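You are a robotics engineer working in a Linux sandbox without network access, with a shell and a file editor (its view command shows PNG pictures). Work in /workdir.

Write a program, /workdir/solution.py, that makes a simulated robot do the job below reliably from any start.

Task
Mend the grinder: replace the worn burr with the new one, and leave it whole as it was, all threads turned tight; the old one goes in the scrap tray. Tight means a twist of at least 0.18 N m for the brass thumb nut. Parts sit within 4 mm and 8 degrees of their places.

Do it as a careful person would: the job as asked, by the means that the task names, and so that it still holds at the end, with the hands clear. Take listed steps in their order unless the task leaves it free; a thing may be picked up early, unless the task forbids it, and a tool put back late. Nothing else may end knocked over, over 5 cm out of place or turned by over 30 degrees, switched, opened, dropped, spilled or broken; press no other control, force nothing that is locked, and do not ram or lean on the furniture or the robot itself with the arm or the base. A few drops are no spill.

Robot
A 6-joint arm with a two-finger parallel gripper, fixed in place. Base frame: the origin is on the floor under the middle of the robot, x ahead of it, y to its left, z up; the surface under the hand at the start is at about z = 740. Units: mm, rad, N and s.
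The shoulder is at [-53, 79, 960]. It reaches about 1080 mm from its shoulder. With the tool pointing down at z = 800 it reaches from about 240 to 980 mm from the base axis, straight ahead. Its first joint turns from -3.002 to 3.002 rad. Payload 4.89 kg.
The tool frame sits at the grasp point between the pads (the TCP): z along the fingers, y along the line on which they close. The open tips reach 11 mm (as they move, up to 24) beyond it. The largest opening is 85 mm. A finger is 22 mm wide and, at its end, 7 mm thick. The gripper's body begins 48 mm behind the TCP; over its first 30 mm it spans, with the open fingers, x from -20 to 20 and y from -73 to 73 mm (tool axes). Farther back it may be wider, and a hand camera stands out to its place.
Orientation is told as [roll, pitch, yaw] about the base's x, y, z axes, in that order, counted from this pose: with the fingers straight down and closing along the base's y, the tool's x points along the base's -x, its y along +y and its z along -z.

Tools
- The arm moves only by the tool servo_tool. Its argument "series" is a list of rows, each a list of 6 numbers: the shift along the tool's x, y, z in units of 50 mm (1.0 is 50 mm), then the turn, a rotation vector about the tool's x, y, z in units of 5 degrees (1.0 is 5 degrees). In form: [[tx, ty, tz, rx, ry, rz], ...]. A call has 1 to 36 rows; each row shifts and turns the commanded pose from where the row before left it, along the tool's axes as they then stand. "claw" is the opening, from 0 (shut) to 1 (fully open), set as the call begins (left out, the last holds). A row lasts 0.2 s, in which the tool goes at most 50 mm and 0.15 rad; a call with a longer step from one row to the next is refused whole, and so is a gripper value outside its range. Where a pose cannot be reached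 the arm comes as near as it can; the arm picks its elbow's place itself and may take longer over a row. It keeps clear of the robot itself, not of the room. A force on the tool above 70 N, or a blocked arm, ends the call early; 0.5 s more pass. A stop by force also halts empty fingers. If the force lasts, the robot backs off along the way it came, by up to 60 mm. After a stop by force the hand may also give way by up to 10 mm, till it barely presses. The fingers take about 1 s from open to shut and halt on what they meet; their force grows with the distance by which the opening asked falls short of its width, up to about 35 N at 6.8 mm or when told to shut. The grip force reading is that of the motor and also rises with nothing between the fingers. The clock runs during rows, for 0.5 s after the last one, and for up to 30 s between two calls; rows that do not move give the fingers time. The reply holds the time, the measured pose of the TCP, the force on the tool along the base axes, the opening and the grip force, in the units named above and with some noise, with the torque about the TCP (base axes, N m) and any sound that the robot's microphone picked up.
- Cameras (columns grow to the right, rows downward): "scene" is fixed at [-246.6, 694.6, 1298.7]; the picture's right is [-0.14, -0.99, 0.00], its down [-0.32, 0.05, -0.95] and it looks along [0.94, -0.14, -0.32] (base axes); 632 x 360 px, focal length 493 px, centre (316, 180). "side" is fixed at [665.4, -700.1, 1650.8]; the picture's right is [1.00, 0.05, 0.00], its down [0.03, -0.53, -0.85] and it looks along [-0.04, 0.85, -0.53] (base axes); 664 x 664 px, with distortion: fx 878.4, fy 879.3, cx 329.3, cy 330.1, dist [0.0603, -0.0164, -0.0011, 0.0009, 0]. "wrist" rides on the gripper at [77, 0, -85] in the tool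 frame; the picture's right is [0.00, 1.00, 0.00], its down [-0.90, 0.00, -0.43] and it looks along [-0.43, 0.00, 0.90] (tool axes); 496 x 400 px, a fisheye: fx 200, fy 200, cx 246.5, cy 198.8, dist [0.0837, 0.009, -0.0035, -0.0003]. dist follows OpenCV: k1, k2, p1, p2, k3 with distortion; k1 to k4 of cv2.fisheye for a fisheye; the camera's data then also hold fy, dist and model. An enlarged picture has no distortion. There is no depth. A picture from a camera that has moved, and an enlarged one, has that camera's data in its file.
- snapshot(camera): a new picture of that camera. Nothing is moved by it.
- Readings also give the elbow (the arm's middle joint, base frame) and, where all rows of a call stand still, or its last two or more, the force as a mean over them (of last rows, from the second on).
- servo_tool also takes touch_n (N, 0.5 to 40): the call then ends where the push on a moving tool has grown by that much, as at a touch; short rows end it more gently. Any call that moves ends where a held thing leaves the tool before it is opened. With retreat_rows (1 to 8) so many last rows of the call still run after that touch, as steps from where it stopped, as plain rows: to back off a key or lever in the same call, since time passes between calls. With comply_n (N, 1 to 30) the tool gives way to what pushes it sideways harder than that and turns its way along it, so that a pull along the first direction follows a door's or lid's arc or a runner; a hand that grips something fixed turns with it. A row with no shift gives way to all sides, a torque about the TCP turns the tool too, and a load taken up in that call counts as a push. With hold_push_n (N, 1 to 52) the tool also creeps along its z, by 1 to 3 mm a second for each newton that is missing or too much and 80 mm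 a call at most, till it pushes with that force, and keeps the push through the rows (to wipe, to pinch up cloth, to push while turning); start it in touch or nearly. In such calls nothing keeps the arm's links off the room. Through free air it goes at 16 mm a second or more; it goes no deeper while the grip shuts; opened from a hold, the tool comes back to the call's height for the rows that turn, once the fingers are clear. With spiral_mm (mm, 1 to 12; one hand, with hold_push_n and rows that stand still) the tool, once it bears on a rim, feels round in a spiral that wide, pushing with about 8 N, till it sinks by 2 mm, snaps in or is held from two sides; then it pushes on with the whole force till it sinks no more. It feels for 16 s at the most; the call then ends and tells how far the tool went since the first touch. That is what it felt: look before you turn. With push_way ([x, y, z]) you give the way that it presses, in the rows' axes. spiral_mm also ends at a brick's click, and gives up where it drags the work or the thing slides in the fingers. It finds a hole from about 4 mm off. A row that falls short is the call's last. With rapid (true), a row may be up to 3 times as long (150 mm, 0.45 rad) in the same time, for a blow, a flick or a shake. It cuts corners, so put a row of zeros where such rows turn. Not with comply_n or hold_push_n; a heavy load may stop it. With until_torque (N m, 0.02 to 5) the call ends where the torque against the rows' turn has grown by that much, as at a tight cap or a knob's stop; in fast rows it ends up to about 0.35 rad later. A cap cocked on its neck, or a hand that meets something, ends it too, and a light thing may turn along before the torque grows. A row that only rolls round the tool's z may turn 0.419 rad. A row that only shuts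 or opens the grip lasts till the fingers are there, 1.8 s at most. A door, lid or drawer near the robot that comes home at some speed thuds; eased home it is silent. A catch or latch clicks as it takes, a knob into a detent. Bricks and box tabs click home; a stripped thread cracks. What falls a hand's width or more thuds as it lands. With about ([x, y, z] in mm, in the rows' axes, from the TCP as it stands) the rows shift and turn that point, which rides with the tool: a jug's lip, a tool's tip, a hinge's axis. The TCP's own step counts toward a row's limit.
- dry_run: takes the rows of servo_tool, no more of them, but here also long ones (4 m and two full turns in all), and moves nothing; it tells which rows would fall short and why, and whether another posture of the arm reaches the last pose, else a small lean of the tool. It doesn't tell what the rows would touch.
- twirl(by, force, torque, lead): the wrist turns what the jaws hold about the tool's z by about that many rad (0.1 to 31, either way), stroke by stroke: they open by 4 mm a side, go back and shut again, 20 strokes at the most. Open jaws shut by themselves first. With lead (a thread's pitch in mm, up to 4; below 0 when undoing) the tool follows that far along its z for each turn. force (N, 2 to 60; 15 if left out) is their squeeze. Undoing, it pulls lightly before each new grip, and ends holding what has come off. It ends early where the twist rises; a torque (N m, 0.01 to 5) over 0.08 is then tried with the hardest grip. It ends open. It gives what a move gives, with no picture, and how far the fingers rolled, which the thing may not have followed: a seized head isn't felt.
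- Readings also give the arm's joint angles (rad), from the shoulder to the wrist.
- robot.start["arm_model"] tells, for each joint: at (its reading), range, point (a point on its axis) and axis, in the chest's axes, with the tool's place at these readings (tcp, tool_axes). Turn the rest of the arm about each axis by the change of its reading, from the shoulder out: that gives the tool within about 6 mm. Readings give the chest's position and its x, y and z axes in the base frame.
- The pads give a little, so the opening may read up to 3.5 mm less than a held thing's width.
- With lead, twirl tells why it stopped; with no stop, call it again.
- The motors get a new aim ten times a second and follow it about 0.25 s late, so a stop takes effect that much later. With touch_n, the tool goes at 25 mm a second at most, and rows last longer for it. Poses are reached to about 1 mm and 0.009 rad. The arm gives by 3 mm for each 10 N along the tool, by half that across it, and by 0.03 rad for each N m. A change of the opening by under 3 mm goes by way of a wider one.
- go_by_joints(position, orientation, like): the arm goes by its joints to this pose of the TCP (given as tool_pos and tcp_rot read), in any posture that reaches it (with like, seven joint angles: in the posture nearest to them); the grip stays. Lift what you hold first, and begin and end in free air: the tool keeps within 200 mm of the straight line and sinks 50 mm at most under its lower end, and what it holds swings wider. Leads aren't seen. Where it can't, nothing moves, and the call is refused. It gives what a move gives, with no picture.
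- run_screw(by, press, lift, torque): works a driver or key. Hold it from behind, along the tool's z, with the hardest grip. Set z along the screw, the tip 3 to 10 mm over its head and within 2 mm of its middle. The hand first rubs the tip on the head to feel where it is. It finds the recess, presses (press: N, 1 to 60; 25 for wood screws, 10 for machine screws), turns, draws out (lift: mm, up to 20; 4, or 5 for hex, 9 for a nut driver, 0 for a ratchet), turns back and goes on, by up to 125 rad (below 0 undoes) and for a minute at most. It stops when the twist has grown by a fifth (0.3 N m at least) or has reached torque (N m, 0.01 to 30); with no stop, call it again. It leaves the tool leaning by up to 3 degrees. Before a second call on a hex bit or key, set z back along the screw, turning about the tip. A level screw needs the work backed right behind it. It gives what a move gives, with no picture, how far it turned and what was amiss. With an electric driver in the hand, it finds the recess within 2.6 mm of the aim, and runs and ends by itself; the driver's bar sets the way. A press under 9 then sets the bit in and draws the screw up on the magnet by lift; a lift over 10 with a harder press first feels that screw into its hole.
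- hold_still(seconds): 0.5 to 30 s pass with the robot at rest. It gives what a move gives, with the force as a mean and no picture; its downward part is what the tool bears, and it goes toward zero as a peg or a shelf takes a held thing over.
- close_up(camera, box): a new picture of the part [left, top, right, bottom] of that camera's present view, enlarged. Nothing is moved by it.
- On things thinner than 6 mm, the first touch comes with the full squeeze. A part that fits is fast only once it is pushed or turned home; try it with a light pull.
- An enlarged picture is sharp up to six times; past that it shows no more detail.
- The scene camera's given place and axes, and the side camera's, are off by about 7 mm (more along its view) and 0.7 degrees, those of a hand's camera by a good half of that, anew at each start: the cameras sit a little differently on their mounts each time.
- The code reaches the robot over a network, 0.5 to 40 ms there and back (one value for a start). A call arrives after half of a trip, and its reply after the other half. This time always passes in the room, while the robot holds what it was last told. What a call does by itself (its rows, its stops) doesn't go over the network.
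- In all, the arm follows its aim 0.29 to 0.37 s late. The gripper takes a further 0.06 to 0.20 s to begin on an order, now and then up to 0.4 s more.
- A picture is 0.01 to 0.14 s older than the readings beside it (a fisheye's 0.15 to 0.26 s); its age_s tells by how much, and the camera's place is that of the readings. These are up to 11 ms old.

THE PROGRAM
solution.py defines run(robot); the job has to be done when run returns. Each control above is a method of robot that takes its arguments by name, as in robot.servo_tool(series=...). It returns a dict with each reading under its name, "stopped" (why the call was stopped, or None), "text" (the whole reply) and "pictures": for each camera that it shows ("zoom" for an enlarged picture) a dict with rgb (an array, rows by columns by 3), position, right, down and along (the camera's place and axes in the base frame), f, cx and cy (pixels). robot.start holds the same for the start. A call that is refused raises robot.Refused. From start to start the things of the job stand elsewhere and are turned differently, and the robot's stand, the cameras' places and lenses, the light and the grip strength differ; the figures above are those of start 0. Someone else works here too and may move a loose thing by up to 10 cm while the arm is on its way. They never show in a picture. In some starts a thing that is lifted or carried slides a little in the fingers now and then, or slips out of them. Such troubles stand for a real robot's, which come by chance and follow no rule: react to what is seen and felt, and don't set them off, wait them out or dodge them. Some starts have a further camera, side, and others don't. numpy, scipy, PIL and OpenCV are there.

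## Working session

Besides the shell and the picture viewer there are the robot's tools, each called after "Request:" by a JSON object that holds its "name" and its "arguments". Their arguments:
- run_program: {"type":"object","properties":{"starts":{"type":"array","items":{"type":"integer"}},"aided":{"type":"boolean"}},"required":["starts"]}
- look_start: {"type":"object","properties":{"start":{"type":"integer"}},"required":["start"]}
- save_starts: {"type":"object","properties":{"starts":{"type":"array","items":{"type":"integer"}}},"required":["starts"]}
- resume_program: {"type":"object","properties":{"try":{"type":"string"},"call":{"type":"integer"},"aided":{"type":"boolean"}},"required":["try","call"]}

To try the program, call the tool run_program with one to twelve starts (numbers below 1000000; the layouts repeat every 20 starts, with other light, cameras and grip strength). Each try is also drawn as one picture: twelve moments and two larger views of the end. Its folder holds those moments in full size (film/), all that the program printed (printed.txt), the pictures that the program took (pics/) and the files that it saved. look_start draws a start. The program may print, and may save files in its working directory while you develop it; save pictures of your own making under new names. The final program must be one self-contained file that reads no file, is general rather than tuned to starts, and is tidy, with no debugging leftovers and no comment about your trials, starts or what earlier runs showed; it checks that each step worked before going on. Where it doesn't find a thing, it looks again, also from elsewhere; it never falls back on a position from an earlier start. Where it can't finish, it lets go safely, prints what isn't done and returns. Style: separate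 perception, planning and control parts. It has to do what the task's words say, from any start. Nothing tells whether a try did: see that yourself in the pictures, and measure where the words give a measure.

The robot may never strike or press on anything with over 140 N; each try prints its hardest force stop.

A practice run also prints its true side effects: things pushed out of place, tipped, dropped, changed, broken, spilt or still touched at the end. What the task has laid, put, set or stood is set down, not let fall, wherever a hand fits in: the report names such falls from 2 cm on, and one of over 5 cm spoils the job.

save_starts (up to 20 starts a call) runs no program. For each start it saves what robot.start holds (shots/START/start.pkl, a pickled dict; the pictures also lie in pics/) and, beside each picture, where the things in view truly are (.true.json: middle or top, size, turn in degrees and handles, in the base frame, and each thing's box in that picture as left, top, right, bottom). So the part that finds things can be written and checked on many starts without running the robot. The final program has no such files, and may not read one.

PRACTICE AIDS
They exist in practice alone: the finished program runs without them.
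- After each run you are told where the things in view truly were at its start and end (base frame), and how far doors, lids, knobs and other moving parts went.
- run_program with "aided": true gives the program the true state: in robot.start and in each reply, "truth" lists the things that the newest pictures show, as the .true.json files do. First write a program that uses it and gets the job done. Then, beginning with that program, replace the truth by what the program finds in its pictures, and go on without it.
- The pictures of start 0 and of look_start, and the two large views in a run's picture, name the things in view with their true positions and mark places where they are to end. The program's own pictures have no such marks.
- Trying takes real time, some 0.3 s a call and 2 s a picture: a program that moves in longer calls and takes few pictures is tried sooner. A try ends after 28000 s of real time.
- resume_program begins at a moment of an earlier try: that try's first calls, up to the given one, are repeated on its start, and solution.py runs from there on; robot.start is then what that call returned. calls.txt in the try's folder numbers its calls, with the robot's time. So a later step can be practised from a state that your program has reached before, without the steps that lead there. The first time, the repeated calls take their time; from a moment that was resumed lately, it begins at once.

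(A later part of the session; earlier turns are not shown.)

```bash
        centres = centres[(scene.table.to_edge(centres) > 0) & (np.abs(apart(centres, 0) - 620) < 430)]
        for centre in centres[np.argsort(apart(centres, near))]:
            self.hand.travel(self.planner.vantage(centre, 430, HIGH_SLANT)[0])
            view, found = self.camera.zoom(centre, 260), []
            for spot in strange_spots(view, scene, part):
                if apart(spot, centre) < 260 and all(apart(spot, other) > 10 for other in seen):
                    seen.append(spot)
                    quality, pose = find_part(part, attitudes(part, spot), [view], scene, 8 + 0.4 * part.radius)
                    found.append((quality, pose or Pose(spot)))
            yield from sorted(found, key=lambda entry: -entry[0])[:4]

    def likely_places(self, part):
        """Guessed poses of a part and how far off they may be, ever less likely."""
        scene = self.scene

        def lying_at(point, reach):
            return attitudes(part, at_height(point, scene.floor(point)), yaw), reach

        def on_shaft():
            turns = np.arange(0, part.period, np.pi / 12) if part.keyed else [yaw - scene.seat(part).yaw]
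            return [scene.seat(part) @ Pose.level(UP * rise, a)
                    for rise in np.arange(0, part.entry + 3, 3) for a in turns], 6

        last = scene.poses.get(part, scene.grinder)
        yaw, near_grinder = last.yaw, apart(last.p, scene.grinder.p) < 60
        if part in scene.poses:
            yield [last], 12
        if near_grinder:
            yield on_shaft()
        yield lying_at(part.middle(last), 24)
        self.look_round()
        if near_grinder:
            yield on_shaft()
        for quality, pose in self.sightings(part, last.p):
            yield lying_at(part.middle(pose), 12)
        yield lying_at(scene.grinder.p, 40)
        yield lying_at(scene.grinder.apply((0, -44, 0)), 50)
        yield lying_at(scene.grinder.apply((0, -88, 0)), 44)
        if scene.tray:
            yield lying_at(scene.tray.p, 50)

    def locate(self, part):
        """Finds a part from close by, wherever it has got to, and returns its pose."""
        scene = self.scene
        for guesses, reach in self.likely_places(part):
            middle = np.mean([part.middle(guess) for guess in guesses], axis=0)
            depth = np.ptp([guess.p[2] for guess in guesses if guess.tilt < 0.1] or [0])
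            try:
                views = self.views(middle, 1.25 * part.radius + reach + 0.3 * depth,
                                   140 + 0.3 * part.radius + (part.height + depth) / 2)
            except Setback:
                continue
            quality, pose = find_part(part, guesses, views, scene, reach)
            if quality > part.proof:
                if scene.seated(part, pose) and (part is NUT or apart(pose.p, scene.grinder.p) > 0.8):
                    scene.move_grinder(Pose(at_height(pose.p, scene.level), scene.grinder.R))
                scene.poses[part] = pose
                return pose
        raise Setback(f'the {part.name} is not to be seen')


E
cat > src/i_job.py <<'E'
# =============================================================================
# The job
# =============================================================================

ATTEMPTS = 8


class Job:
    def __init__(self, robot):
        self.robot, self.scene, self.arm = robot, Scene(), Arm(robot)
        camera = Camera(robot, self.arm)
        self.planner = Planner(self.scene, Kinematics(robot.start))
        self.hand = Hand(self.arm, camera, self.planner, self.scene)
        self.lookout = Lookout(robot, self.hand, camera, self.planner, self.scene)
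        self.fallen = set()
        self.tight = False

    def steps(self):
        """(what the step is, its part, the action, the test that it is done), in order."""
        return ([(f'take off the {part.name}', part, self.park, self.is_parked) for part in COVERS]
                + [('put the worn burr in the scrap tray', WORN_BURR, self.scrap, self.is_scrapped)]
                + [(f'fit the {part.name}', part, self.fit, self.is_fitted) for part in [NEW_BURR, *COVERS[::-1]]])

    def achieve(self, part, act, done):
        """Looks and acts until a look shows that the step is done."""
        for attempt in range(ATTEMPTS + 1):
            pose = self.lookout.locate(part)
            if done(part, pose):
                return
            if attempt == ATTEMPTS:
                raise Setback(f'the {part.name} is not where it belongs after {ATTEMPTS} attempts')
            try:
                act(part, pose)
            except (Setback, self.robot.Refused) as trouble:
                print(f'Trying again: {trouble}.')
                self.let_go(trouble)
                self.lookout.locate_top()

    def pick(self, part, *choices):
        """Takes and lifts the part for the first of these goals that it can be brought to."""
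        for goals in choices:
            tool = self.planner.pickup(part, goals)
            if tool:
                break
        else:
            raise Setback(f'there is no clear way to take the {part.name}')
        self.hand.take(part, tool)
        self.fallen.discard(part)
        if self.hand.lift():
            return goals
        if part is NUT:
            self.tight = False
            if self.hand.unscrew():
                return goals
        self.hand.release()
        return None

    def rests(self, part, pose):
        """Goals on the free table: upright, or failing that, less tilted than the part is now."""
        spots = self.planner.free_spots(part, pose.p)
        return [rest_goals(part, spots, tilt) for tilt in np.radians(part.rests)
                if tilt == 0 or tilt < pose.tilt - 0.5]

    def park(self, part, pose):
        if part.keyed and self.scene.seated(part, pose):
            self.scene.turns.setdefault(part, wrap(pose.yaw - self.scene.grinder.yaw, part.period))
        goals = self.pick(part, *self.rests(part, pose))
        if goals:
            self.hand.set_down(goals)

    def is_parked(self, part, pose):
        return self.scene.on_table(part, pose) and pose.tilt < 0.1 and not self.scene.in_tray(pose.p)

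    def scrap(self, part, pose):
        if self.scene.tray is None:
            self.lookout.locate_tray()
        tilt = part.nearest_rest(pose)
        if self.pick(part, rest_goals(part, self.planner.tray_spots(), tilt)):
            self.lookout.locate_tray()
            self.hand.set_down(rest_goals(part, self.planner.tray_spots(), tilt))

    def is_scrapped(self, part, pose):
        if not self.scene.on_table(part, pose):
            return False
        self.lookout.locate_tray()
        if not self.scene.in_tray(part.middle(pose)) or part in self.fallen:
            return False
        self.lookout.locate_top()
        return True

    def fit(self, part, pose):
        goals = seat_goals(self.scene, part)
        if pose.tilt > 0.6:
            self.park(part, pose)
        elif part is NUT:
            self.fit_nut(pose, goals)
        elif self.pick(part, goals):
            self.hand.insert(goals)

    def fit_nut(self, pose, goals):
        """Starts the nut on its thread, or if it is on it already, screws it tight."""
        if self.tight or not self.scene.on_axis(NUT, pose):
            if self.pick(NUT, goals):
                self.hand.start_thread(goals)
            return
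        tool = self.planner.pickup(NUT, goals)
        if tool is None:
            raise Setback('there is no clear way to take the thumb nut')
        self.hand.take(NUT, tool)
        self.fallen.discard(NUT)
        if self.hand.lift():
            self.hand.start_thread(goals)
        else:
            self.tight = self.hand.tighten()
            self.hand.release()

    def is_fitted(self, part, pose):
        return (self.scene.seated(part, pose) and not self.scene.twisted(part, pose)
                and part not in self.fallen and (part is not NUT or self.tight))

    def let_go(self, trouble):
        """Frees the hand after a setback, without letting anything fall."""
        hand, part = self.hand, self.hand.held
        if part is None:
            return
        if not isinstance(trouble, Dropped):
            try:
                if hand.lift():
                    pose = hand.held_pose()
                    hand.set_down(rest_goals(part, self.planner.free_spots(part, pose.p), part.nearest_rest(pose)))
                    return
            except Dropped as loss:
                trouble = loss
            except (Setback, self.robot.Refused):
                self.arm.probe(self.scene.level, 4)
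        if isinstance(trouble, Dropped):
            self.fallen.add(part)
        hand.release()

    def withdraw(self):
        self.hand.travel(Pose(at_height(450 * unit(self.arm.pose.p * FLAT), self.scene.level + 420),
                              reaching(self.arm.pose.p)))


def run(robot):
    job = Job(robot)
    steps = job.steps()
    try:
        job.lookout.get_bearings()
        while steps:
            job.achieve(*steps[0][1:])
            print(f'Done: {steps.pop(0)[0]}.')
    except (Setback, robot.Refused) as trouble:
        print(f'Stopped: {trouble}. Not done: {"; ".join(step[0] for step in steps)}.')
        job.let_go(trouble)
    job.withdraw()
E
cat > src/z_debug.py <<'E'


# ---------------------------------------------------------------- test harness (not in the final program)
import pickle as _pk, time as _tm, traceback as _tb, builtins as _bi
np.set_printoptions(precision=2, suppress=True, linewidth=250)
_LOG = open('log.txt', 'w'); _DATA = []; _S = dict(n=0, t=0, truth={}, job=None, cpu=_tm.process_time())
_NAMES = {'lid': 'grinder lid', 'hopper': 'grinder hopper', 'thumb nut': 'brass thumb nut', 'auger': 'bean auger'}
def _log(*a): _bi.print('[%d %.0f]' % (_S['n'], _S['t']), *a, file=_LOG, flush=True)
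def print(*a):
    _log('PRINT', *a)
    if not a[0].startswith('Done'): _bi.print('[%d]' % _S['n'], *a)
_SKIP = ('time_s', 'tool_pos', 'tcp_rot', 'contact_force', 'ft_torque', 'width', 'grasp_force', 'joint angles', 'elbow', 'chest position', 'chest axes', "joints allow a turn about the tool's z of", 'mean force')
class _Proxy:
    def __init__(s, r): s._r = r; s.start = r.start; s.Refused = r.Refused
    def __getattr__(s, name):
        def call(**kw):
            cpu = _tm.process_time() - _S['cpu']
            r = getattr(s._r, name)(**kw); _S['n'] += 1; _S['t'] = r.get('time_s', _S['t']); _S['cpu'] = _tm.process_time()
            for t in r.get('truth') or []: _S['truth'][t['name']] = dict(t, n=_S['n'])
            k = {a: (len(b) if a == 'series' else round(b, 2) if isinstance(b, float) else b) for a, b in kw.items()}
            if 'tool_pos' in r:
                arm = _S['job'].arm
                extra = [l[:170] for l in r['text'].split('\n') if l.split(':')[0] not in _SKIP]
                _log('  .', name, k, 'p', r['tool_pos'], 'e', np.array(r['tool_pos']) - arm.aim.p, 'r', r['tcp_rot'], 'F', r.get('mean force', r['contact_force']), 'T', r['ft_torque'], 'w', r['width'], r['grasp_force'], 'q7', r['joint angles'][-1], extra or '', 'cpu %.1f' % cpu if cpu > 2 else '')
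            else:
                _log('  .', name, k, 'cpu %.1f' % cpu if cpu > 2 else '')
                j = _S['job']; pic = dict(list(r['pictures'].values())[0])
                pic['rgb'] = cv2.imencode('.png', np.asarray(pic['rgb']))[1].tobytes()
                m = j.hand.camera.mount
                _DATA.append(dict(n=_S['n'], tag=name, pic=pic, p=j.arm.pose.p, R=j.arm.pose.R, w=j.arm.width, mount=(m.p, m.R), truth=r.get('truth'), scene=_scene(j.scene)))
            return r
        return call
def _scene(s):
    f = lambda p: p and (p.p, p.R)
    return dict(level=s.level, grinder=f(s.grinder), tray=f(s.tray), card=f(s.card), poses={k.name: f(v) for k, v in s.poses.items()}, warmth=s.table and s.table.warmth)
def _ps(p): return p and '%s yaw %.1f tilt %.1f' % (p.p, np.degrees(p.yaw), np.degrees(p.tilt))
def _err(part, pose):
    t = _S['truth'].get(_NAMES.get(part.name, part.name))
    if not t or pose is None or 'centre' not in t: return ''
    return 'ERR %s true yaw %s tilt %s (@%d)' % (part.middle(pose) - t['centre'], t.get('yaw'), t.get('tilt'), t['n'])
def _wrap(owner, name, show):
    f = owner[name] if isinstance(owner, dict) else getattr(owner, name)
    def g(*a, **k):
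        r = f(*a, **k); _log(name.upper(), show(r, *a, **k)); return r
    owner.__setitem__(name, g) if isinstance(owner, dict) else setattr(owner, name, g)
_G = globals()
_wrap(_G, 'find_part', lambda r, part, g, v, s, reach: '%s n%d v%d reach %.0f q %.2f %s %s' % (part.name, len(g), len(v), reach, r[0], _ps(r[1]), _err(part, r[1])))
_wrap(_G, 'find_in_hand', lambda r, part, pose, v: '%s q %.2f slid %s tipped %.1f spin %.1f %s' % (part.name, r[0], (r[1].p - pose.p) @ v.tool.R, np.degrees(angle(r[1].axis, pose.axis)), np.degrees(wrap(r[1].yaw - pose.yaw)), _err(part, r[1])))
_wrap(_G, 'find_fixture', lambda r, shape, *a: '%s q %.2f %s' % ([k for k in ('TRAY', 'CARD', 'GRINDER_BODY', 'GRINDER_TOP') if _G[k] is shape][0], r[0], _ps(r[1])))
_wrap(_G, 'calibrate', lambda r, v, *a: 'mount %s lid %s q %.2f %s' % (r[0].p, r[1].p, support(LID.shape, r[1], v), _err(LID, r[1])))
_wrap(_G, 'strange_spots', lambda r, *a: [s[:2].round() for s in r])
_wrap(Hand, 'bring', lambda r, h, *a: '%s height %.1f' % (h.held.name, r))
_wrap(Planner, 'pickup', lambda r, pl, part, g: '%s %s' % (part.name, _ps(r)))
_wrap(Scene, 'move_grinder', lambda r, s, p: _ps(p))
_init = Job.__init__
def _job_init(self, robot): _init(self, robot); _S['job'] = self
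Job.__init__ = _job_init
_main = run
def run(robot):
    try: _main(_Proxy(robot))
    except Exception:
        _log(_tb.format_exc()); _bi.print('CRASH', _tb.format_exc()[-300:])
    finally: _pk.dump(_DATA, open('data.pkl', 'wb'))
E
cat > build.sh <<'E'
#!/bin/bash
# build.sh [extra files]: solution.py from the pieces; extra files (test harness) are appended
cd /workdir; cat src/[a-y]_*.py "$@" > solution.py; python3 -c "import solution" ; rm -f log.txt; wc -l solution.py
E
chmod +x build.sh; ./build.sh src/z_debug.py; cat > t7.py <<'E'
from pt import *
st=pickle.load(open('shots/0/start.pkl','rb'))
K=Kinematics(st); S=Scene(); P=Planner(S,K)
S.grinder=Pose.level((689,456,740),np.radians(-45)); S.poses={p:S.seat(p) for p in [*COVERS,WORN_BURR]}; S.poses[NEW_BURR]=Pose((573,485,740))
S.tray=Pose.level((944,286,740),np.radians(-45)); S.card=S.grinder@Pose.level((-300,150,0))
t=time.time(); print(P.posture(Pose((689,456,1000),reaching(S.grinder.p))),time.time()-t)
for part in [*COVERS,WORN_BURR]:
    t=time.time(); goals=rest_goals(part,[S.grinder.apply((160,-200,0))] if part is not WORN_BURR else P.tray_spots(),0)
    v=P.vantage(part.middle(S.poses[part]),140+.3*part.radius+part.height/2,.37,(-30,30))
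    tool=P.pickup(part,goals); grip=tool.inverse()@S.poses.pop(part); d=P.delivery(part,grip,goals); t1=time.time()
    way=P.route(tool,d.shifted(UP*16),np.vstack([hand_points(30)[0],part.points(grip)]))
    print(part.name,v[0].p,tool.p,round(tool.yaw,2),d.p,round(d.tilt,2),[int(w.p[2]) for w in way],'%.1f %.1f'%(t1-t,time.time()-t1))
print(P.vantage(S.tray.p,240,.37)[0].p,len(hand_points(30)[0]))
for tilt in (114,180):
  for way in (0,1,2,3,4,5):
    S.poses[NEW_BURR]=p=NEW_BURR.resting(turn(UP*way)@turn(EX*np.radians(tilt)),np.array([500,300,740.]))
    for goal in (0,114)[:1+(tilt>120)]:
        t=time.time(); goals=rest_goals(NEW_BURR,[np.array([500,300,740.])],np.radians(goal)); tool=P.pickup(NEW_BURR,goals)
        if tool: grip=tool.inverse()@p; d=P.delivery(NEW_BURR,grip,goals)
        print(tilt,way,goal,tool and (round(180-np.degrees(tool.tilt)),round(180-np.degrees(d.tilt)),round(np.degrees((d@grip).tilt)),round(NEW_BURR.extent(d@grip)[0]-740),P.posture(tool)[-3:],P.posture(d)[-3:]),'%.1f'%(time.time()-t))
E
python3 t7.py
```

```text
1704 solution.py
[ 0.45  0.7   0.97  1.68  1.57 -0.13] 0.004805088043212891
lid [ 685.62  489.74 1044.79] [689.   456.   994.96] -2.62 [660.72 201.44 776.96] 3.14 [1013, 1014, 1014, 1015, 1015, 1015, 1016, 1016, 1016, 1016, 1016, 1004, 993, 982, 971, 960, 948, 937, 926, 915, 904, 892, 881, 870, 859, 848, 836] 1.1 0.5
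hopper [ 677.1   484.1  1021.63] [701.48 409.44 971.2 ] -2.88 [660.72 153.24 831.2 ] 3.14 [1008, 1011, 1011, 1011, 1010, 1007, 1001, 996, 990, 984, 979, 973, 968, 962, 957, 951, 946, 940, 935, 929, 924, 918, 913, 907, 902, 896, 891] 1.1 0.4
ring carrier [685.09 489.39 948.93] [689.   456.   903.81] -2.62 [660.72 201.44 786.81] 3.14 [967, 967, 967, 966, 965, 964, 960, 955, 949, 943, 938, 932, 926, 920, 915, 909, 903, 898, 892, 886, 881, 875, 869, 863, 858, 852, 846] 1.1 0.5
thumb nut [690.92 493.24 954.91] [689.   456.   918.71] -2.62 [660.72 201.44 767.71] 3.14 [943, 942, 940, 939, 934, 929, 924, 919, 914, 910, 905, 900, 895, 890, 885, 881, 876, 871, 866, 861, 856, 851, 847, 842, 837, 832, 827] 1.1 0.3
auger [691.63 493.72 939.2 ] [689.   456.   905.04] -2.88 [660.72 201.44 766.04] 3.14 [941, 941, 940, 939, 934, 929, 924, 919, 914, 909, 904, 899, 894, 890, 885, 880, 875, 870, 865, 860, 855, 850, 845, 840, 835, 830, 826] 0.6 0.2
worn burr [689.19 492.1  928.75] [689.   456.   879.98] -2.62 [918.94 283.62 768.98] 3.14 [940, 940, 939, 939, 934, 930, 926, 921, 917, 912, 908, 904, 899, 895, 890, 886, 882, 877, 873, 868, 864, 860, 855, 851, 846, 842, 838, 833, 829, 824] 2.0 0.3
[908.44 275.23 874.05] 897
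114 0 0 (30, 55, 29, 0, array([ 2.78,  1.05, -1.46]), array([1.5 , 1.08, 0.39])) 1.2
114 1 0 (35, 50, 29, 8, array([1.93, 1.18, 0.63]), array([ 4.21,  1.35, -0.19])) 1.2
114 2 0 (35, 50, 29, 8, array([ 1.66,  1.61, -0.05]), array([ 4.21,  1.35, -0.19])) 0.9
114 3 0 (35, 50, 29, 8, array([ 1.96,  2.03, -0.78]), array([ 4.21,  1.35, -0.19])) 1.1
114 4 0 (30, 55, 29, 0, array([2.85, 2.07, 1.24]), array([1.5 , 1.08, 0.39])) 1.1
114 5 0 (30, 55, 29, 0, array([3.46, 1.61, 0.06]), array([1.5 , 1.08, 0.39])) 0.9
180 0 0 None 2.9
180 0 114 (0, 55, 125, 0, array([2.53, 1.57, 0.34]), array([1.49, 1.08, 0.38])) 3.0
180 1 0 None 2.5
180 1 114 (0, 55, 125, 0, array([2.53, 1.57, 0.13]), array([1.49, 1.08, 0.38])) 2.1
180 2 0 None 2.0
180 2 114 (0, 55, 125, 0, array([ 2.53,  1.57, -0.09]), array([1.49, 1.08, 0.38])) 2.0
180 3 0 None 2.1
180 3 114 (0, 55, 125, 0, array([ 2.53,  1.57, -0.3 ]), array([1.49, 1.08, 0.38])) 2.1
180 4 0 None 2.1
180 4 114 (0, 55, 125, 0, array([2.53, 1.57, 0.27]), array([1.49, 1.08, 0.38])) 2.2
180 5 0 None 2.0
180 5 114 (0, 55, 125, 0, array([2.53, 1.57, 0.06]), array([1.49, 1.08, 0.38])) 2.2
```

Request:
{"name": "run_program", "arguments": {"starts": [0], "aided": true}}

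```text
start 0: the program ran to its end; ended at 1076 s after 378 calls; force stops 0; side effects: none; picture: runs/017_start0/film.png
truly, at the start (base frame, mm): new burr middle [573.0, 485.0, 752.0], turned -158.0 degrees; ring carrier middle [689.0, 456.0, 874.0], turned -45.0 degrees; hopper gasket middle [689.0, 456.0, 874.0], turned -45.0 degrees; grinder hopper middle [689.0, 456.0, 922.0], turned -45.0 degrees; grinder lid middle [689.0, 456.0, 972.0], turned -45.0 degrees; scrap tray top [944.0, 286.0, 744.0], turned -45.0 degrees
truly, at the end (base frame, mm): new burr middle [689.0, 456.0, 867.0], turned -143.0 degrees; ring carrier middle [690.0, 457.0, 874.0], turned -45.0 degrees; hopper gasket middle [690.0, 457.0, 874.0], turned -45.0 degrees; grinder hopper middle [690.0, 457.0, 922.0], turned -44.0 degrees; grinder lid middle [690.0, 458.0, 972.0], turned -45.0 degrees; worn burr middle [920.0, 282.0, 756.0], turned -42.0 degrees; scrap tray top [944.0, 286.0, 744.0], turned -45.0 degrees
```

```bash
cd /workdir && cat runs/017_start0/printed.txt | head; grep -v "^\[[0-9 ]*\]   \." runs/017_start0/log.txt | sed 's/  */ /g' | cut -c1-190
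```

```text
[3 3] FIND_FIXTURE GRINDER_BODY q 0.81 [689.45 455.74 740. ] yaw -44.2 tilt 0.0
[15 28] CALIBRATE mount [ 77.3 -2.03 -82.78] lid [689.42 456.08 957.56] q 0.88 ERR [ 0.42 0.08 -0.44] true yaw -45.0 tilt 0 (@15)
[15 28] MOVE_GRINDER [689.42 456.08 739.56] yaw -44.2 tilt 0.0
[21 41] FIND_FIXTURE TRAY q 0.84 [940.5 285.97 739.56] yaw -45.4 tilt 0.0
[21 41] FIND_FIXTURE CARD q 0.85 [629.13 782.41 739.56] yaw -47.6 tilt 0.0
[23 74] STRANGE_SPOTS [array([591., 375.]), array([570., 473.]), array([688., 345.]), array([722., 323.]), array([729., 363.]), array([879., 348.]), array([987., 342.]), array([888., 697.])]
[23 74] FIND_PART new burr n26 v1 reach 15 q 0.37 [618.73 391.17 767.75] yaw -59.6 tilt 122.1 ERR [ 36.97 -98.99 9.38] true yaw -158.0 tilt 0 (@23)
[23 74] FIND_PART new burr n26 v1 reach 15 q 0.81 [573.16 484.99 739.56] yaw 0.0 tilt 0.0 ERR [ 0.16 -0.01 -0.44] true yaw -158.0 tilt 0 (@23)
[23 74] FIND_PART new burr n26 v1 reach 15 q 0.36 [688.16 350.69 760.28] yaw 152.7 tilt 114.0 ERR [ 120.19 -124.57 3.4 ] true yaw -158.0 tilt 0 (@23)
[23 74] FIND_PART new burr n26 v1 reach 15 q 0.28 [737.39 333.42 739.56] yaw 0.0 tilt 0.0 ERR [ 164.39 -151.58 -0.44] true yaw -158.0 tilt 0 (@23)
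[23 74] FIND_PART new burr n26 v1 reach 15 q 0.34 [747.17 369.54 763.56] yaw 0.0 tilt 180.0 ERR [ 174.17 -115.46 -0.44] true yaw -158.0 tilt 0 (@23)
[23 74] FIND_PART new burr n26 v1 reach 15 q 0.45 [878.98 330.49 760.28] yaw -133.3 tilt 114.0 ERR [ 298.01 -146.99 3.4 ] true yaw -158.0 tilt 0 (@23)
[27 88] FIND_PART lid n1 v2 reach 12 q 0.95 [689.21 456.13 957.56] yaw -44.2 tilt 0.0 ERR [ 0.21 0.13 -0.44] true yaw -45.0 tilt 0 (@27)
[27 88] PICKUP lid [689.21 456.13 994.52] yaw -149.2 tilt 180.0
[35 108] FIND_IN_HAND lid q 0.92 slid [-0.16 -0.22 0.13] tipped 0.0 spin 0.0 ERR [ 0.11 0.03 -0.79] true yaw -76.0 tilt 0 (@35)
[39 116] BRING lid height 776.6
[46 124] FIND_PART lid n1 v2 reach 12 q 0.95 [748.77 256.24 739.56] yaw -74.8 tilt 0.0 ERR [-0.23 0.24 -0.44] true yaw -76.0 tilt 0 (@46)
[46 124] PRINT Done: take off the lid.
[50 131] FIND_PART hopper n1 v2 reach 12 q 0.77 [689.47 455.8 879.56] yaw -44.2 tilt 0.0 ERR [ 0.47 -0.2 0.06] true yaw -45.0 tilt 0 (@50)
[50 131] PICKUP hopper [702.6 409.43 970.76] yaw -164.2 tilt 180.0
[59 153] FIND_IN_HAND hopper q 0.62 slid [ 0.5 -0.58 0.39] tipped 0.0 spin 0.0 ERR [-0.45 0.32 -0.01] true yaw -60.0 tilt 0 (@59)
[61 158] BRING hopper height 831.2
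[68 167] FIND_PART hopper n1 v2 reach 12 q 0.67 [530.95 276.51 739.56] yaw -60.0 tilt 0.0 ERR [-0.05 -0.49 0.06] true yaw -60.0 tilt 0 (@68)
[68 167] PRINT Done: take off the hopper.
[72 173] FIND_PART ring carrier n1 v2 reach 12 q 0.75 [689.07 455.4 856.56] yaw -44.9 tilt 0.0 ERR [0.07 0.4 0.06] true yaw -45.0 tilt 0 (@72)
[72 173] PICKUP ring carrier [689.07 455.4 903.37] yaw -149.9 tilt 180.0
[82 198] FIND_IN_HAND ring carrier q 0.82 slid [-0.34 -0.12 0.31] tipped 0.0 spin 0.7 ERR [-0.17 -0.58 -0.41] true yaw -44.0 tilt 0 (@82)
[85 204] BRING ring carrier height 786.7
[92 213] FIND_PART ring carrier n1 v2 reach 12 q 0.81 [549.78 655.22 739.56] yaw -44.9 tilt 0.0 ERR [-0.22 0.22 0.06] true yaw -45.0 tilt 0 (@92)
[92 213] PRINT Done: take off the ring carrier.
[96 219] FIND_PART thumb nut n1 v2 reach 12 q 0.87 [689.66 456.22 890.56] yaw -44.2 tilt 0.0 ERR [0.66 0.22 0.06] true yaw -45.0 tilt 0 (@96)
[96 219] MOVE_GRINDER [689.66 456.22 739.56] yaw -44.2 tilt 0.0
[96 219] PICKUP thumb nut [689.66 456.22 918.27] yaw -149.2 tilt 180.0
[111 310] FIND_PART thumb nut n1 v2 reach 12 q 0.85 [689.61 455.94 894.29] yaw 105.6 tilt 0.6 ERR [ 0.57 -0.14 0.79] true yaw 113.0 tilt 0 (@111)
[111 310] PICKUP thumb nut [689.61 455.94 922. ] yaw -149.4 tilt 180.0
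[127 403] FIND_PART thumb nut n1 v2 reach 12 q 0.89 [689.19 456.05 897.29] yaw -104.4 tilt 1.1 ERR [0.33 0.03 0.79] true yaw -98.0 tilt 0 (@127)
[127 403] PICKUP thumb nut [689.19 456.05 925. ] yaw -149.4 tilt 180.0
[141 481] FIND_IN_HAND thumb nut q 0.92 slid [-0.27 -0.02 1.16] tipped 0.0 spin 0.0 ERR [ 0.5 0.26 -0.47] true yaw 82.0 tilt 1 (@141)
[145 488] BRING thumb nut height 768.6
[152 497] FIND_PART thumb nut n1 v2 reach 12 q 0.89 [449.76 416.34 739.56] yaw -104.9 tilt 0.0 ERR [0.76 0.34 0.06] true yaw 82.0 tilt 0 (@152)
[152 497] PRINT Done: take off the thumb nut.
[156 504] FIND_PART auger n1 v2 reach 12 q 0.83 [689.33 456.14 878.56] yaw -44.9 tilt 0.0 ERR [ 0.33 0.14 -0.44] true yaw -45.0 tilt 0 (@156)
[156 504] PICKUP auger [689.33 456.14 904.6 ] yaw -164.9 tilt 180.0
[166 527] FIND_IN_HAND auger q 0.93 slid [-0.2 -0.2 0.23] tipped 0.0 spin -0.9 ERR [ 0.09 -0.41 -0.48] true yaw -31.0 tilt 0 (@166)
[170 535] BRING auger height 765.8
[177 544] FIND_PART auger n1 v2 reach 12 q 0.94 [449.83 556.52 739.56] yaw -31.3 tilt 0.0 ERR [-0.17 -0.48 -0.44] true yaw -31.0 tilt 0 (@177)
[177 544] PRINT Done: take off the auger.
[181 550] FIND_PART worn burr n1 v2 reach 12 q 0.67 [689.12 456.17 854.56] yaw -44.2 tilt 0.0 ERR [ 0.12 0.17 -0.44] true yaw -45.0 tilt 0 (@181)
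[181 550] PICKUP worn burr [689.12 456.17 879.54] yaw -149.2 tilt 180.0
[192 576] FIND_FIXTURE TRAY q 0.64 [945.33 285. 739.56] yaw 135.1 tilt 0.0
[194 582] FIND_IN_HAND worn burr q 0.79 slid [ 0.79 -0.25 -0.08] tipped 0.0 spin 0.0 ERR [-0.31 0.09 -0.01] true yaw -42.0 tilt 1 (@194)
[198 591] BRING worn burr height 768.5
[205 600] FIND_PART worn burr n1 v2 reach 12 q 0.88 [920.19 282.28 743.56] yaw -45.1 tilt 0.0 ERR [ 0.19 0.28 -0.44] true yaw -42.0 tilt 0 (@205)
[207 602] FIND_FIXTURE TRAY q 0.86 [943.67 286.48 739.56] yaw 134.9 tilt 0.0
[211 610] FIND_FIXTURE GRINDER_TOP q 0.72 [689.38 456.21 739.56] yaw -45.0 tilt 0.0
[211 610] PRINT Done: put the worn burr in the scrap tray.
[215 618] FIND_PART new burr n1 v2 reach 12 q 0.79 [573.08 484.46 739.56] yaw 0.0 tilt 0.0 ERR [ 0.08 -0.54 -0.44] true yaw -158.0 tilt 0 (@215)
[215 618] PICKUP new burr [573.08 484.46 764.54] yaw -165.0 tilt 180.0
[225 645] FIND_IN_HAND new burr q 0.90 slid [ 0.52 -0.17 1.63] tipped 0.0 spin 0.0 ERR [ 0.17 -0.8 0.29] true yaw -143.0 tilt 0 (@225)
[229 653] BRING new burr height 881.2
[236 668] FIND_PART new burr n1 v2 reach 12 q 0.84 [689.32 455.97 854.56] yaw 15.8 tilt 0.0 ERR [ 0.32 -0.03 -0.44] true yaw -143.0 tilt 0 (@236)
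[236 668] PRINT Done: fit the new burr.
[240 675] FIND_PART auger n1 v2 reach 12 q 0.74 [449.83 556.36 739.56] yaw -31.4 tilt 0.0 ERR [-0.17 -0.64 -0.44] true yaw -31.0 tilt 0 (@240)
[240 675] PICKUP auger [449.83 556.36 765.6 ] yaw -151.4 tilt 180.0
[247 691] FIND_IN_HAND auger q 0.87 slid [-0.97 -0.18 -0.91] tipped 0.0 spin -0.5 ERR [ 0.77 0.44 -1.14] true yaw -45.0 tilt 0 (@247)
[251 699] BRING auger height 903.7
[260 713] FIND_PART auger n1 v2 reach 12 q 0.81 [689.49 456.18 878.56] yaw -45.7 tilt 0.0 ERR [ 0.49 0.18 -0.44] true yaw -46.0 tilt 0 (@260)
[260 713] PRINT Done: fit the auger.
[264 720] FIND_PART thumb nut n1 v2 reach 12 q 0.95 [449.58 416.62 739.56] yaw -104.9 tilt 0.0 ERR [0.58 0.62 0.06] true yaw 82.0 tilt 0 (@264)
[264 720] PICKUP thumb nut [449.58 416.62 767.27] yaw -149.9 tilt 180.0
[274 742] FIND_IN_HAND thumb nut q 0.88 slid [ 0.74 -0.14 -0.36] tipped 0.0 spin 0.0 ERR [ 0.29 0.03 -0.25] true yaw 83.0 tilt 0 (@274)
[277 748] BRING thumb nut height 917.9
[288 776] FIND_PART thumb nut n1 v2 reach 12 q 0.88 [689.36 455.99 897.32] yaw 118.4 tilt 1.5 ERR [ 0.54 0.09 -0.18] true yaw -173.0 tilt 0 (@288)
[288 776] PICKUP thumb nut [689.36 455.99 925.03] yaw -151.6 tilt 180.0
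[304 935] FIND_PART thumb nut n1 v2 reach 12 q 0.84 [689.6 456.07 890.56] yaw 33.7 tilt 0.0 ERR [0.6 0.07 0.06] true yaw 55.0 tilt 0 (@304)
[304 935] MOVE_GRINDER [689.6 456.07 739.56] yaw -44.2 tilt 0.0
[304 935] PRINT Done: fit the thumb nut.
[308 942] FIND_PART ring carrier n1 v2 reach 12 q 0.81 [549.91 655.27 739.56] yaw -44.9 tilt 0.0 ERR [-0.09 0.27 0.06] true yaw -45.0 tilt 0 (@308)
[308 942] PICKUP ring carrier [549.91 655.27 786.37] yaw -134.9 tilt 180.0
[318 964] FIND_IN_HAND ring carrier q 0.76 slid [-1.33 -0.17 0.88] tipped 0.0 spin -0.3 ERR [-0.27 -0.26 -0.38] true yaw -45.0 tilt 1 (@318)
[322 971] BRING ring carrier height 904.2
[329 985] FIND_PART ring carrier n1 v2 reach 12 q 0.78 [688.88 455.96 856.56] yaw -44.7 tilt 0.0 ERR [-0.12 -0.04 0.06] true yaw -45.0 tilt 0 (@329)
[329 985] PRINT Done: fit the ring carrier.
[333 991] FIND_PART hopper n1 v2 reach 12 q 0.68 [531.03 276.83 739.56] yaw -60.0 tilt 0.0 ERR [ 0.03 -0.17 0.06] true yaw -60.0 tilt 0 (@333)
[333 991] PICKUP hopper [543.51 230.27 830.76] yaw -165.0 tilt 180.0
[343 1012] FIND_IN_HAND hopper q 0.61 slid [-0.1 -0.73 -0.62] tipped 0.0 spin 0.0 ERR [ 0.09 -0.29 0.32] true yaw -44.0 tilt 0 (@343)
[347 1020] BRING hopper height 970.1
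[354 1031] FIND_PART hopper n1 v2 reach 12 q 0.77 [689.89 457. 879.56] yaw -44.3 tilt 0.0 ERR [-0.11 0. 0.06] true yaw -44.0 tilt 0 (@354)
[354 1031] MOVE_GRINDER [689.89 457. 739.56] yaw -44.2 tilt 0.0
[354 1031] PRINT Done: fit the hopper.
[358 1037] FIND_PART lid n1 v2 reach 12 q 0.97 [748.94 256. 739.56] yaw -74.8 tilt 0.0 ERR [-0.06 -0. -0.44] true yaw -76.0 tilt 0 (@358)
[358 1037] PICKUP lid [748.94 256. 776.52] yaw -164.8 tilt 180.0
[368 1058] FIND_IN_HAND lid q 0.85 slid [-0.06 -0.12 -0.22] tipped 0.0 spin 0.0 ERR [ 0.1 -0.21 -1.04] true yaw -45.0 tilt 0 (@368)
[370 1062] BRING lid height 994.3
[377 1072] FIND_PART lid n1 v2 reach 12 q 0.94 [690.22 457.43 957.56] yaw -44.5 tilt 0.0 ERR [ 0.22 -0.57 -0.44] true yaw -45.0 tilt 0 (@377)
[377 1072] PRINT Done: fit the lid.
```

View /workdir/runs/017_start0/film.png

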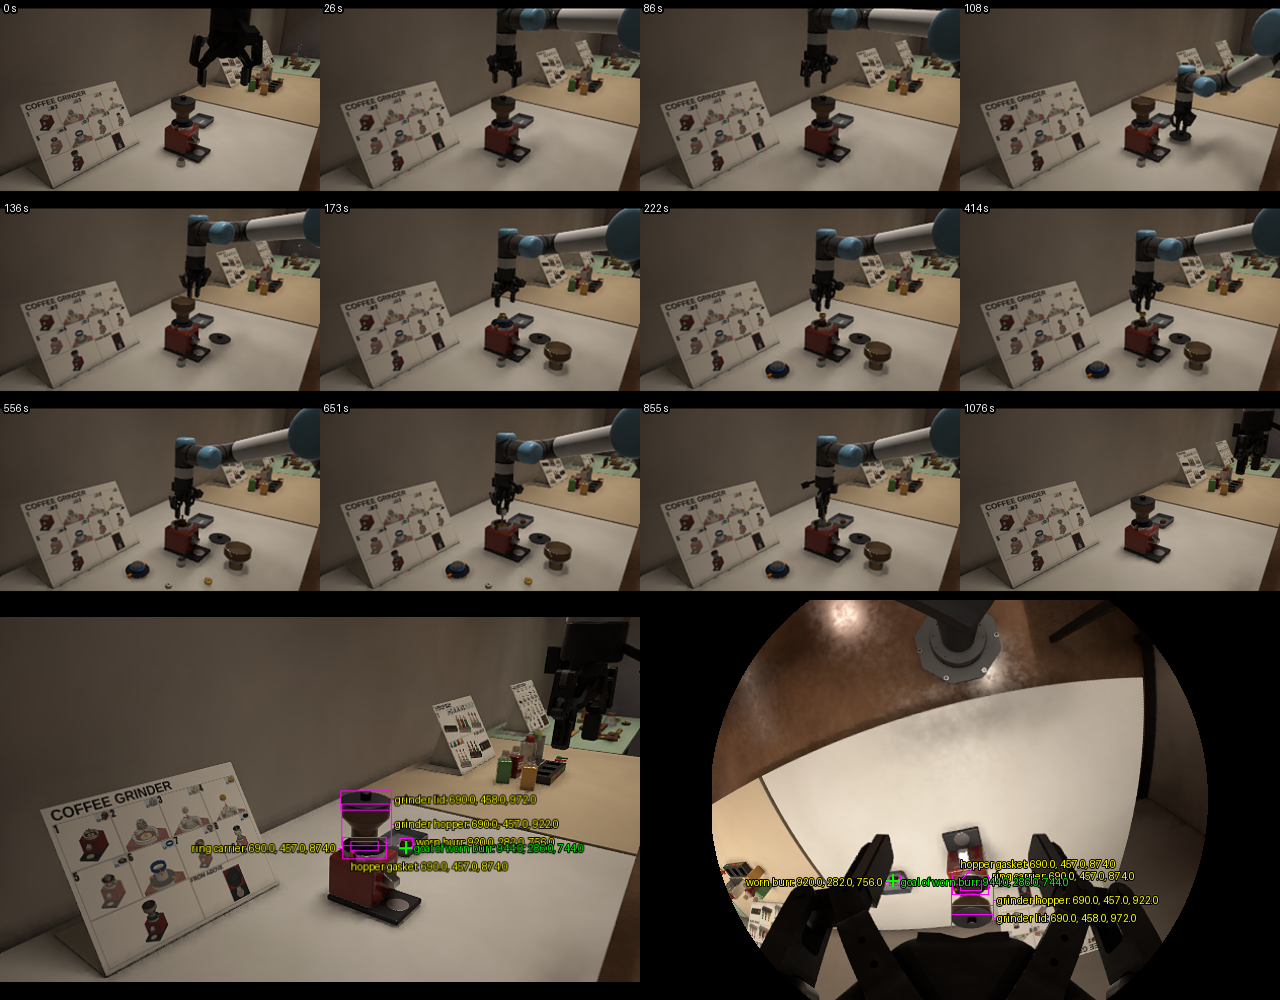

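```bash
cd /workdir && cat > calls.sh <<'E'
#!/bin/bash
# calls.sh run from to
awk -v a=$2 -v b=$3 '{n=substr($1,2)+0; if (n>=a && n<=b) print}' runs/$1/log.txt | sed "s/  */ /g; s/\. servo_tool //; s/'series': //; s/'//g; s/ r \[[^]]*\]//; s/; the commanded pose.*//; s/ q7 [-0-9.]*//" | cut -c1-${4:-230}
E
chmod +x calls.sh; ./calls.sh 017_start0 96 143 | grep -v close_up | sed -n '3,16p;30,44p'; echo; ./calls.sh 017_start0 247 257;  echo; ./calls.sh 017_start0 277 284; ./calls.sh 017_start0 293 301 300; echo;  ./calls.sh 017_start0 320 325; ./calls.sh 017_start0 345 351;  ./calls.sh 017_start0 369 373
```

```text
[96 219] PICKUP thumb nut [689.66 456.22 918.27] yaw -149.2 tilt 180.0
[97 222] {6, claw: 0.49} p [689.6, 456.1, 946.0] e [-0.06 -0.12 2.34] F [-0.22, 0.3, 0.11] T [-0.02, 0.02, 0.01] w 42.8 0.2 
[98 224] {7} p [690.4, 454.9, 936.4] e [ 0.74 -1.32 0.74] F [0.22, 0.14, 0.03] T [0.01, 0.0, 0.0] w 42.8 0.1 
[99 225] {6} p [688.3, 457.2, 936.5] e [-1.36 0.98 0.84] F [-0.17, -0.33, 0.05] T [0.01, -0.06, 0.01] w 42.8 0.1 
[100 227] {6} p [689.3, 455.9, 935.5] e [-0.36 -0.32 -0.16] F [-0.17, -0.06, -0.37] T [-0.01, 0.03, -0.03] w 42.8 0.0 
[101 229] {8, touch_n: 6} p [689.2, 455.8, 918.8] e [-0.46 -0.42 0.53] F [-0.46, -0.22, 0.1] T [0.01, -0.03, 0.02] w 42.8 0.1 
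[102 231] {1, claw: 0.0} p [689.1, 455.9, 919.0] e [-0.56 -0.32 0.73] F [-0.09, 0.18, 0.15] T [-0.04, -0.09, 0.01] w 27.3 35.0 
[103 232] {7, touch_n: 9} p [689.1, 455.9, 919.0] e [ -0.56 -0.32 -16.54] F [0.4, 0.3, -0.8] T [0.06, 0.09, -0.05] w 27.3 35.3 ["stopped in row 3: the force on the tool changed by as much as was asked
[104 233] {3, touch_n: 15} p [689.2, 455.9, 919.0] e [-0.46 -0.32 0.73] F [-3.04, 0.51, 0.0] T [0.02, 0.02, -0.05] w 26.7 34.8 
[105 299] . twirl {by: -31, force: 20, torque: 0.6, lead: -1.25} p [689.2, 456.0, 922.0] e [-0.46 -0.22 3.73] F [0.12, 0.05, -0.01] T [-0.04, -0.01, 0.0] w 41.0 0.1 [fingers rolled: -15.184, strokes: 6] 
[106 301] {1, claw: 0.49} p [689.2, 456.0, 922.0] e [0. 0. 0.] F [-0.03, 0.14, 0.1] T [0.0, -0.01, -0.02] w 41.9 0.1 
[107 303] {5} p [689.2, 455.9, 942.9] e [ 0. -0.1 -0.11] F [-0.4, -0.7, -0.7] T [0.01, 0.06, -0.03] w 41.9 0.0 
[108 308] {25, claw: 1.0} p [690.8, 493.6, 958.7] e [-0.42 0.15 0.5 ] F [-0.01, -0.19, 0.19] T [-0.01, 0.01, -0.01] w 84.9 0.0 
[110 310] {7} p [724.6, 443.6, 958.9] e [0.27 0.19 0.7 ] F [0.23, -0.12, 0.23] T [0.01, -0.01, -0.03] w 84.9 0.0 
[123 396] {5} p [690.3, 456.4, 944.9] e [ 0.7 0.3 -1.06] F [-0.3, -0.2, -1.0] T [-0.03, 0.0, 0.03] w 41.7 0.0 
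[124 401] {25, claw: 1.0} p [690.8, 493.6, 961.4] e [-0.6 0.03 0.2 ] F [-0.07, 0.08, 0.01] T [0.03, -0.02, 0.01] w 85.0 0.1 
[126 403] {7} p [723.6, 442.5, 961.5] e [-0.92 -1.04 0.3 ] F [-0.09, -0.02, 0.38] T [0.01, -0.03, 0.01] w 85.0 0.0 
[127 403] FIND_PART thumb nut n1 v2 reach 12 q 0.89 [689.19 456.05 897.29] yaw -104.4 tilt 1.1 ERR [0.33 0.03 0.79] true yaw -98.0 tilt 0 (@127)
[127 403] PICKUP thumb nut [689.19 456.05 925. ] yaw -149.4 tilt 180.0
[128 407] {6, claw: 0.49} p [689.8, 456.1, 950.8] e [0.61 0.05 0.32] F [-0.25, 0.04, 0.01] T [-0.01, -0.02, -0.02] w 42.1 0.1 
[129 409] {7} p [689.9, 456.0, 943.3] e [ 0.71 -0.05 0.82] F [-0.13, 0.24, -0.15] T [-0.03, -0.03, -0.02] w 42.1 0.1 
[130 410] {6} p [688.5, 455.9, 942.3] e [-0.69 -0.15 -0.18] F [0.07, 0.1, 0.21] T [0.01, -0.02, 0.0] w 42.1 0.1 
[131 412] {6} p [689.7, 456.1, 942.0] e [ 0.57 0.06 -0.46] F [-0.07, 0.08, -0.16] T [0.03, 0.0, 0.0] w 42.1 0.0 
[132 414] {6} p [688.6, 456.0, 942.0] e [-0.64 -0.06 -0.43] F [0.03, 0.05, -0.01] T [0.0, 0.01, 0.01] w 42.1 0.0 
[133 416] {8, touch_n: 6} p [689.7, 455.9, 925.0] e [ 0.92 -0.12 -0. ] F [-0.06, -0.18, 0.16] T [0.06, -0.02, -0.01] w 42.1 0.0 
[134 417] {1, claw: 0.0} p [689.5, 456.1, 925.1] e [0.72 0.08 0.1 ] F [-0.32, 0.43, 0.38] T [-0.02, 0.04, -0.01] w 27.5 34.5 
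[135 419] {5, touch_n: 9} p [689.5, 456.1, 925.1] e [ 0.72 0.08 -11.07] F [-1.1, 0.2, 0.2] T [0.0, 0.03, -0.05] w 27.5 35.0 ["stopped in row 3: the force on the tool changed by as much as was asked
[136 420] {3, touch_n: 15} p [689.5, 456.1, 925.1] e [0.72 0.08 0. ] F [-0.3, -0.12, -0.34] T [0.01, 0.05, -0.04] w 27.5 34.7 
[137 471] . twirl {by: -31, force: 20, torque: 0.6, lead: -1.25} p [689.5, 455.6, 932.4] e [ 0.72 -0.42 7.3 ] F [0.3, -0.1, -0.2] T [0.01, 0.04, -0.02] w 27.5 34.0 [fingers rolled: -12.043, strokes: 5, stopped: it has come off its

[247 691] . close_up {camera: wrist, box: [212, 201, 286, 275]} 
[247 691] FIND_IN_HAND auger q 0.87 slid [-0.97 -0.18 -0.91] tipped 0.0 spin -0.5 ERR [ 0.77 0.44 -1.14] true yaw -45.0 tilt 0 (@247)
[248 693] {7} p [689.0, 455.2, 930.4] e [ 0.33 -0.93 -0.29] F [0.17, 0.01, 0.08] T [0.02, 0.02, 0.0] w 21.7 34.7 
[249 695] {6} p [690.0, 455.1, 931.2] e [ 1.3 -0.95 0.53] F [0.24, 0.02, 0.06] T [0.0, -0.02, -0.01] w 21.7 34.4 
[250 697] {6} p [688.2, 456.9, 931.4] e [-0.47 0.77 0.71] F [-0.12, -0.13, 0.03] T [0.03, -0.04, 0.0] w 21.7 35.2 
[251 699] {6} p [688.2, 456.5, 931.5] e [-0.47 0.37 0.81] F [0.27, 0.14, 0.1] T [0.0, -0.04, 0.0] w 21.7 35.1 
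[251 699] BRING auger height 903.7
[252 701] {18, touch_n: 5} p [687.9, 456.4, 913.6] e [-0.44 0.01 13.91] F [1.3, 0.0, 1.0] T [0.04, 0.0, 0.0] w 21.7 34.7 ["stopped in row 11: the force on the tool changed by as much as was asked
[253 704] {3, hold_push_n: 8, spiral_mm: 3} p [687.9, 456.2, 903.4] e [ -0.44 -0.19 -10.2 ] F [-0.46, -0.6, 5.08] T [-0.05, -0.01, -0.04] w 21.7 34.9 [the tool went since the first touch: [0.2, -0.2, -10.2], stopped in row 3: it s
[254 706] {4, touch_n: 5} p [688.4, 456.3, 903.4] e [0.5 0.1 3.71] F [-0.5, 0.4, 0.2] T [-0.02, -0.04, 0.02] w 21.7 34.8 ["stopped in row 3: the force on the tool changed by as much as was asked
[255 707] {1, claw: 0.45} p [688.4, 456.3, 903.4] e [0.5 0.1 0. ] F [-0.06, 0.19, 0.09] T [0.01, 0.02, -0.01] w 37.9 0.0 
[256 709] {5} p [688.9, 457.1, 921.7] e [ 1. 0.9 -1.51] F [0.2, 0.5, -0.1] T [0.0, 0.0, -0.01] w 37.9 0.0 
[257 711] {8, claw: 1.0} p [694.1, 494.0, 937.8] e [ 1.8 0.06 -0.96] F [-0.08, 0.07, 0.08] T [0.03, 0.01, 0.0] w 85.0 0.1 

[277 748] {6} p [690.4, 456.7, 932.6] e [ 0.18 -0.02 -0.31] F [-0.19, -0.01, -0.39] T [-0.01, -0.02, 0.04] w 27.9 35.3 
[277 748] BRING thumb nut height 917.9
[278 751] {18, touch_n: 3} p [690.3, 456.5, 925.8] e [ 0.08 -0.22 7.89] F [-1.0, -0.3, 0.1] T [-0.01, -0.03, -0.01] w 27.9 34.8 ["stopped in row 10: the force on the tool changed by as much as was asked
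[279 755] {18, hold_push_n: 4} p [689.2, 456.2, 921.5] e [-1.02 -0.52 -4.3 ] F [-0.35, -0.13, 3.64] T [0.01, -0.03, -0.06] w 26.1 34.9 
[280 763] {36, hold_push_n: 4, until_torque: 0.25} p [689.4, 455.8, 920.3] e [ 0.2 -0.4 -1.2] F [-0.62, -1.63, 3.5] T [0.05, 0.07, 0.0] w 26.1 35.0 
[281 764] {6, touch_n: 9} p [689.5, 455.8, 920.3] e [ 0.1 0. -15.61] F [-1.0, -0.7, -1.2] T [-0.02, 0.06, -0.01] w 26.1 34.8 ["stopped in row 3: the force on the tool changed by as much as was asked
[282 765] {3, touch_n: 15} p [689.4, 455.8, 920.3] e [0. 0. 0.] F [-0.25, -0.26, -0.54] T [0.02, 0.05, 0.02] w 26.1 35.1 
[283 766] {1, claw: 0.49} p [690.2, 455.8, 920.3] e [0.8 0. 0. ] F [-0.05, -0.05, 0.22] T [0.0, -0.01, 0.01] w 41.4 0.1 
[284 768] {5} p [690.3, 456.5, 938.8] e [ 0.9 0.7 -0.15] F [-0.3, 0.4, -0.8] T [0.01, 0.01, 0.02] w 41.4 0.1 
[293 787] {8, touch_n: 6} p [688.7, 454.7, 925.7] e [-0.57 -1.28 0.67] F [-0.12, -0.23, -0.1] T [0.02, -0.01, -0.03] w 42.2 0.1 
[294 788] {1, claw: 0.0} p [688.7, 455.5, 925.7] e [-0.57 -0.48 0.67] F [-0.83, 1.72, 0.2] T [0.04, -0.03, -0.01] w 25.9 35.2 
[295 790] {5, touch_n: 9} p [688.6, 455.5, 925.8] e [-0.67 -0.48 -9.8 ] F [-0.9, 0.1, -0.2] T [0.0, 0.07, 0.05] w 25.9 34.9 ["stopped in row 3: the force on the tool changed by as much as was asked
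[296 791] {3, touch_n: 15} p [688.6, 455.5, 925.7] e [-0.67 -0.48 0.67] F [-0.42, -0.2, 1.7] T [0.01, 0.02, 0.03] w 25.9 34.6 
[297 855] . twirl {by: 31, force: 20, torque: 0.31, lead: 1.25} p [689.6, 456.0, 921.4] e [ 0.33 0.02 -3.63] F [-0.01, -0.07, 0.01] T [-0.01, 0.01, 0.0] w 39.4 0.0 [fingers rolled: 18.326, strokes: 7] 
[298 926] . twirl {by: 31, force: 20, torque: 0.31, lead: 1.25} p [689.3, 456.0, 919.1] e [-0.3 0. -2.3] F [0.0, -0.04, 0.12] T [-0.02, 0.0, -0.04] w 39.4 0.1 [fingers rolled: 15.027, strokes: 7, stopped: the twist at the wrist rose to the torque asked for] 
[299 927] {1, claw: 0.49} p [689.3, 456.0, 919.1] e [0. 0. 0.] F [0.23, -0.03, -0.16] T [0.0, 0.01, 0.01] w 42.1 0.1 
[300 929] {5} p [689.3, 455.6, 939.5] e [ 0. -0.4 -0.52] F [-0.5, 0.4, -0.2] T [-0.01, -0.01, 0.0] w 42.1 0.0 
[301 933] {18, claw: 1.0} p [691.7, 492.7, 953.6] e [ 0.12 -0.77 -0.87] F [-0.18, 0.2, -0.05] T [0.0, 0.02, -0.02] w 85.2 0.0 

[320 968] {6} p [688.6, 456.0, 957.6] e [ 0.05 0.76 -0.64] F [0.13, -0.08, -1.59] T [0.0, 0.02, 0.0] w 44.2 34.1 
[321 970] {6} p [688.3, 454.9, 958.3] e [-0.25 -0.41 0.12] F [-0.1, 0.16, -1.53] T [0.01, -0.03, 0.01] w 44.2 34.7 
[322 971] {6} p [688.4, 454.9, 958.3] e [-0.15 -0.34 0.06] F [0.11, -0.08, -1.48] T [-0.02, 0.01, -0.04] w 44.2 34.4 
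[322 971] BRING ring carrier height 904.2
[323 978] {32, touch_n: 5} p [688.0, 455.2, 904.3] e [-0.44 0.2 4.06] F [-0.2, 0.8, 0.3] T [-0.04, -0.01, 0.04] w 44.2 34.2 ["stopped in row 31: the force on the tool changed by as much as was asked
[324 979] {1, claw: 0.73} p [688.0, 455.1, 904.3] e [-0.44 0.1 0. ] F [-0.19, 0.13, -0.07] T [-0.03, 0.03, -0.02] w 62.4 0.1 
[325 981] {4} p [688.8, 455.2, 917.5] e [ 0.36 0.2 -0.71] F [0.3, -0.5, 0.3] T [0.03, 0.01, 0.03] w 62.4 0.1 
[345 1016] {6} p [714.6, 414.6, 1000.5] e [ 0.77 -0.65 -0.64] F [0.05, -0.15, -0.9] T [-0.07, -0.04, 0.04] w 2.8 30.2 
[346 1018] {6} p [712.7, 414.7, 1002.0] e [-1.13 -0.55 0.86] F [0.12, 0.22, -0.74] T [-0.01, -0.03, -0.01] w 2.8 30.3 
[347 1020] {6} p [714.2, 415.8, 1001.6] e [0.37 0.55 0.46] F [0.27, 0.08, -0.86] T [-0.05, -0.01, -0.05] w 2.8 29.7 
[347 1020] BRING hopper height 970.1
[348 1024] {20, touch_n: 5} p [714.0, 415.1, 970.5] e [-0.09 -0.53 4.36] F [0.2, 0.6, -0.4] T [-0.06, -0.01, 0.0] w 2.8 29.9 ["stopped in row 18: the force on the tool changed by as much as was asked
[349 1025] {1, claw: 0.31} p [714.1, 415.2, 970.5] e [ 0.01 -0.43 0. ] F [-0.09, 0.0, 0.05] T [-0.01, -0.01, -0.02] w 26.1 0.0 
[350 1027] {5} p [714.2, 416.3, 999.7] e [ 0.11 0.67 -0.63] F [0.2, 0.6, 0.2] T [0.01, 0.01, -0.01] w 26.1 0.0 
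[351 1029] {8, claw: 1.0} p [676.9, 483.7, 1020.9] e [-0.8 -0.47 -0.29] F [-0.02, -0.23, 0.01] T [0.0, 0.04, -0.01] w 85.2 0.0 
[369 1061] {7} p [690.9, 458.0, 1006.3] e [1.13 0.96 0. ] F [-0.05, -0.17, -0.36] T [0.03, -0.01, -0.01] w 23.0 34.9 
[370 1062] {6} p [689.6, 457.0, 1006.2] e [-0.17 -0.04 -0.1 ] F [-0.07, 0.04, -0.11] T [-0.01, 0.0, -0.02] w 23.0 34.4 
[370 1062] BRING lid height 994.3
[371 1065] {11, touch_n: 5} p [690.2, 457.6, 994.0] e [0.43 0.56 3.7 ] F [-1.0, -0.2, 1.1] T [0.01, 0.04, -0.02] w 23.0 34.7 ["stopped in row 10: the force on the tool changed by as much as was asked
[372 1066] {1, claw: 0.53} p [690.2, 457.6, 994.1] e [0.43 0.56 0.1 ] F [-0.07, -0.1, -0.07] T [0.0, 0.03, 0.01] w 45.4 0.1 
[373 1068] {5} p [690.1, 457.4, 1015.5] e [0.33 0.36 0.77] F [-0.2, -0.3, 0.3] T [0.01, -0.01, 0.02] w 45.4 0.1 
```

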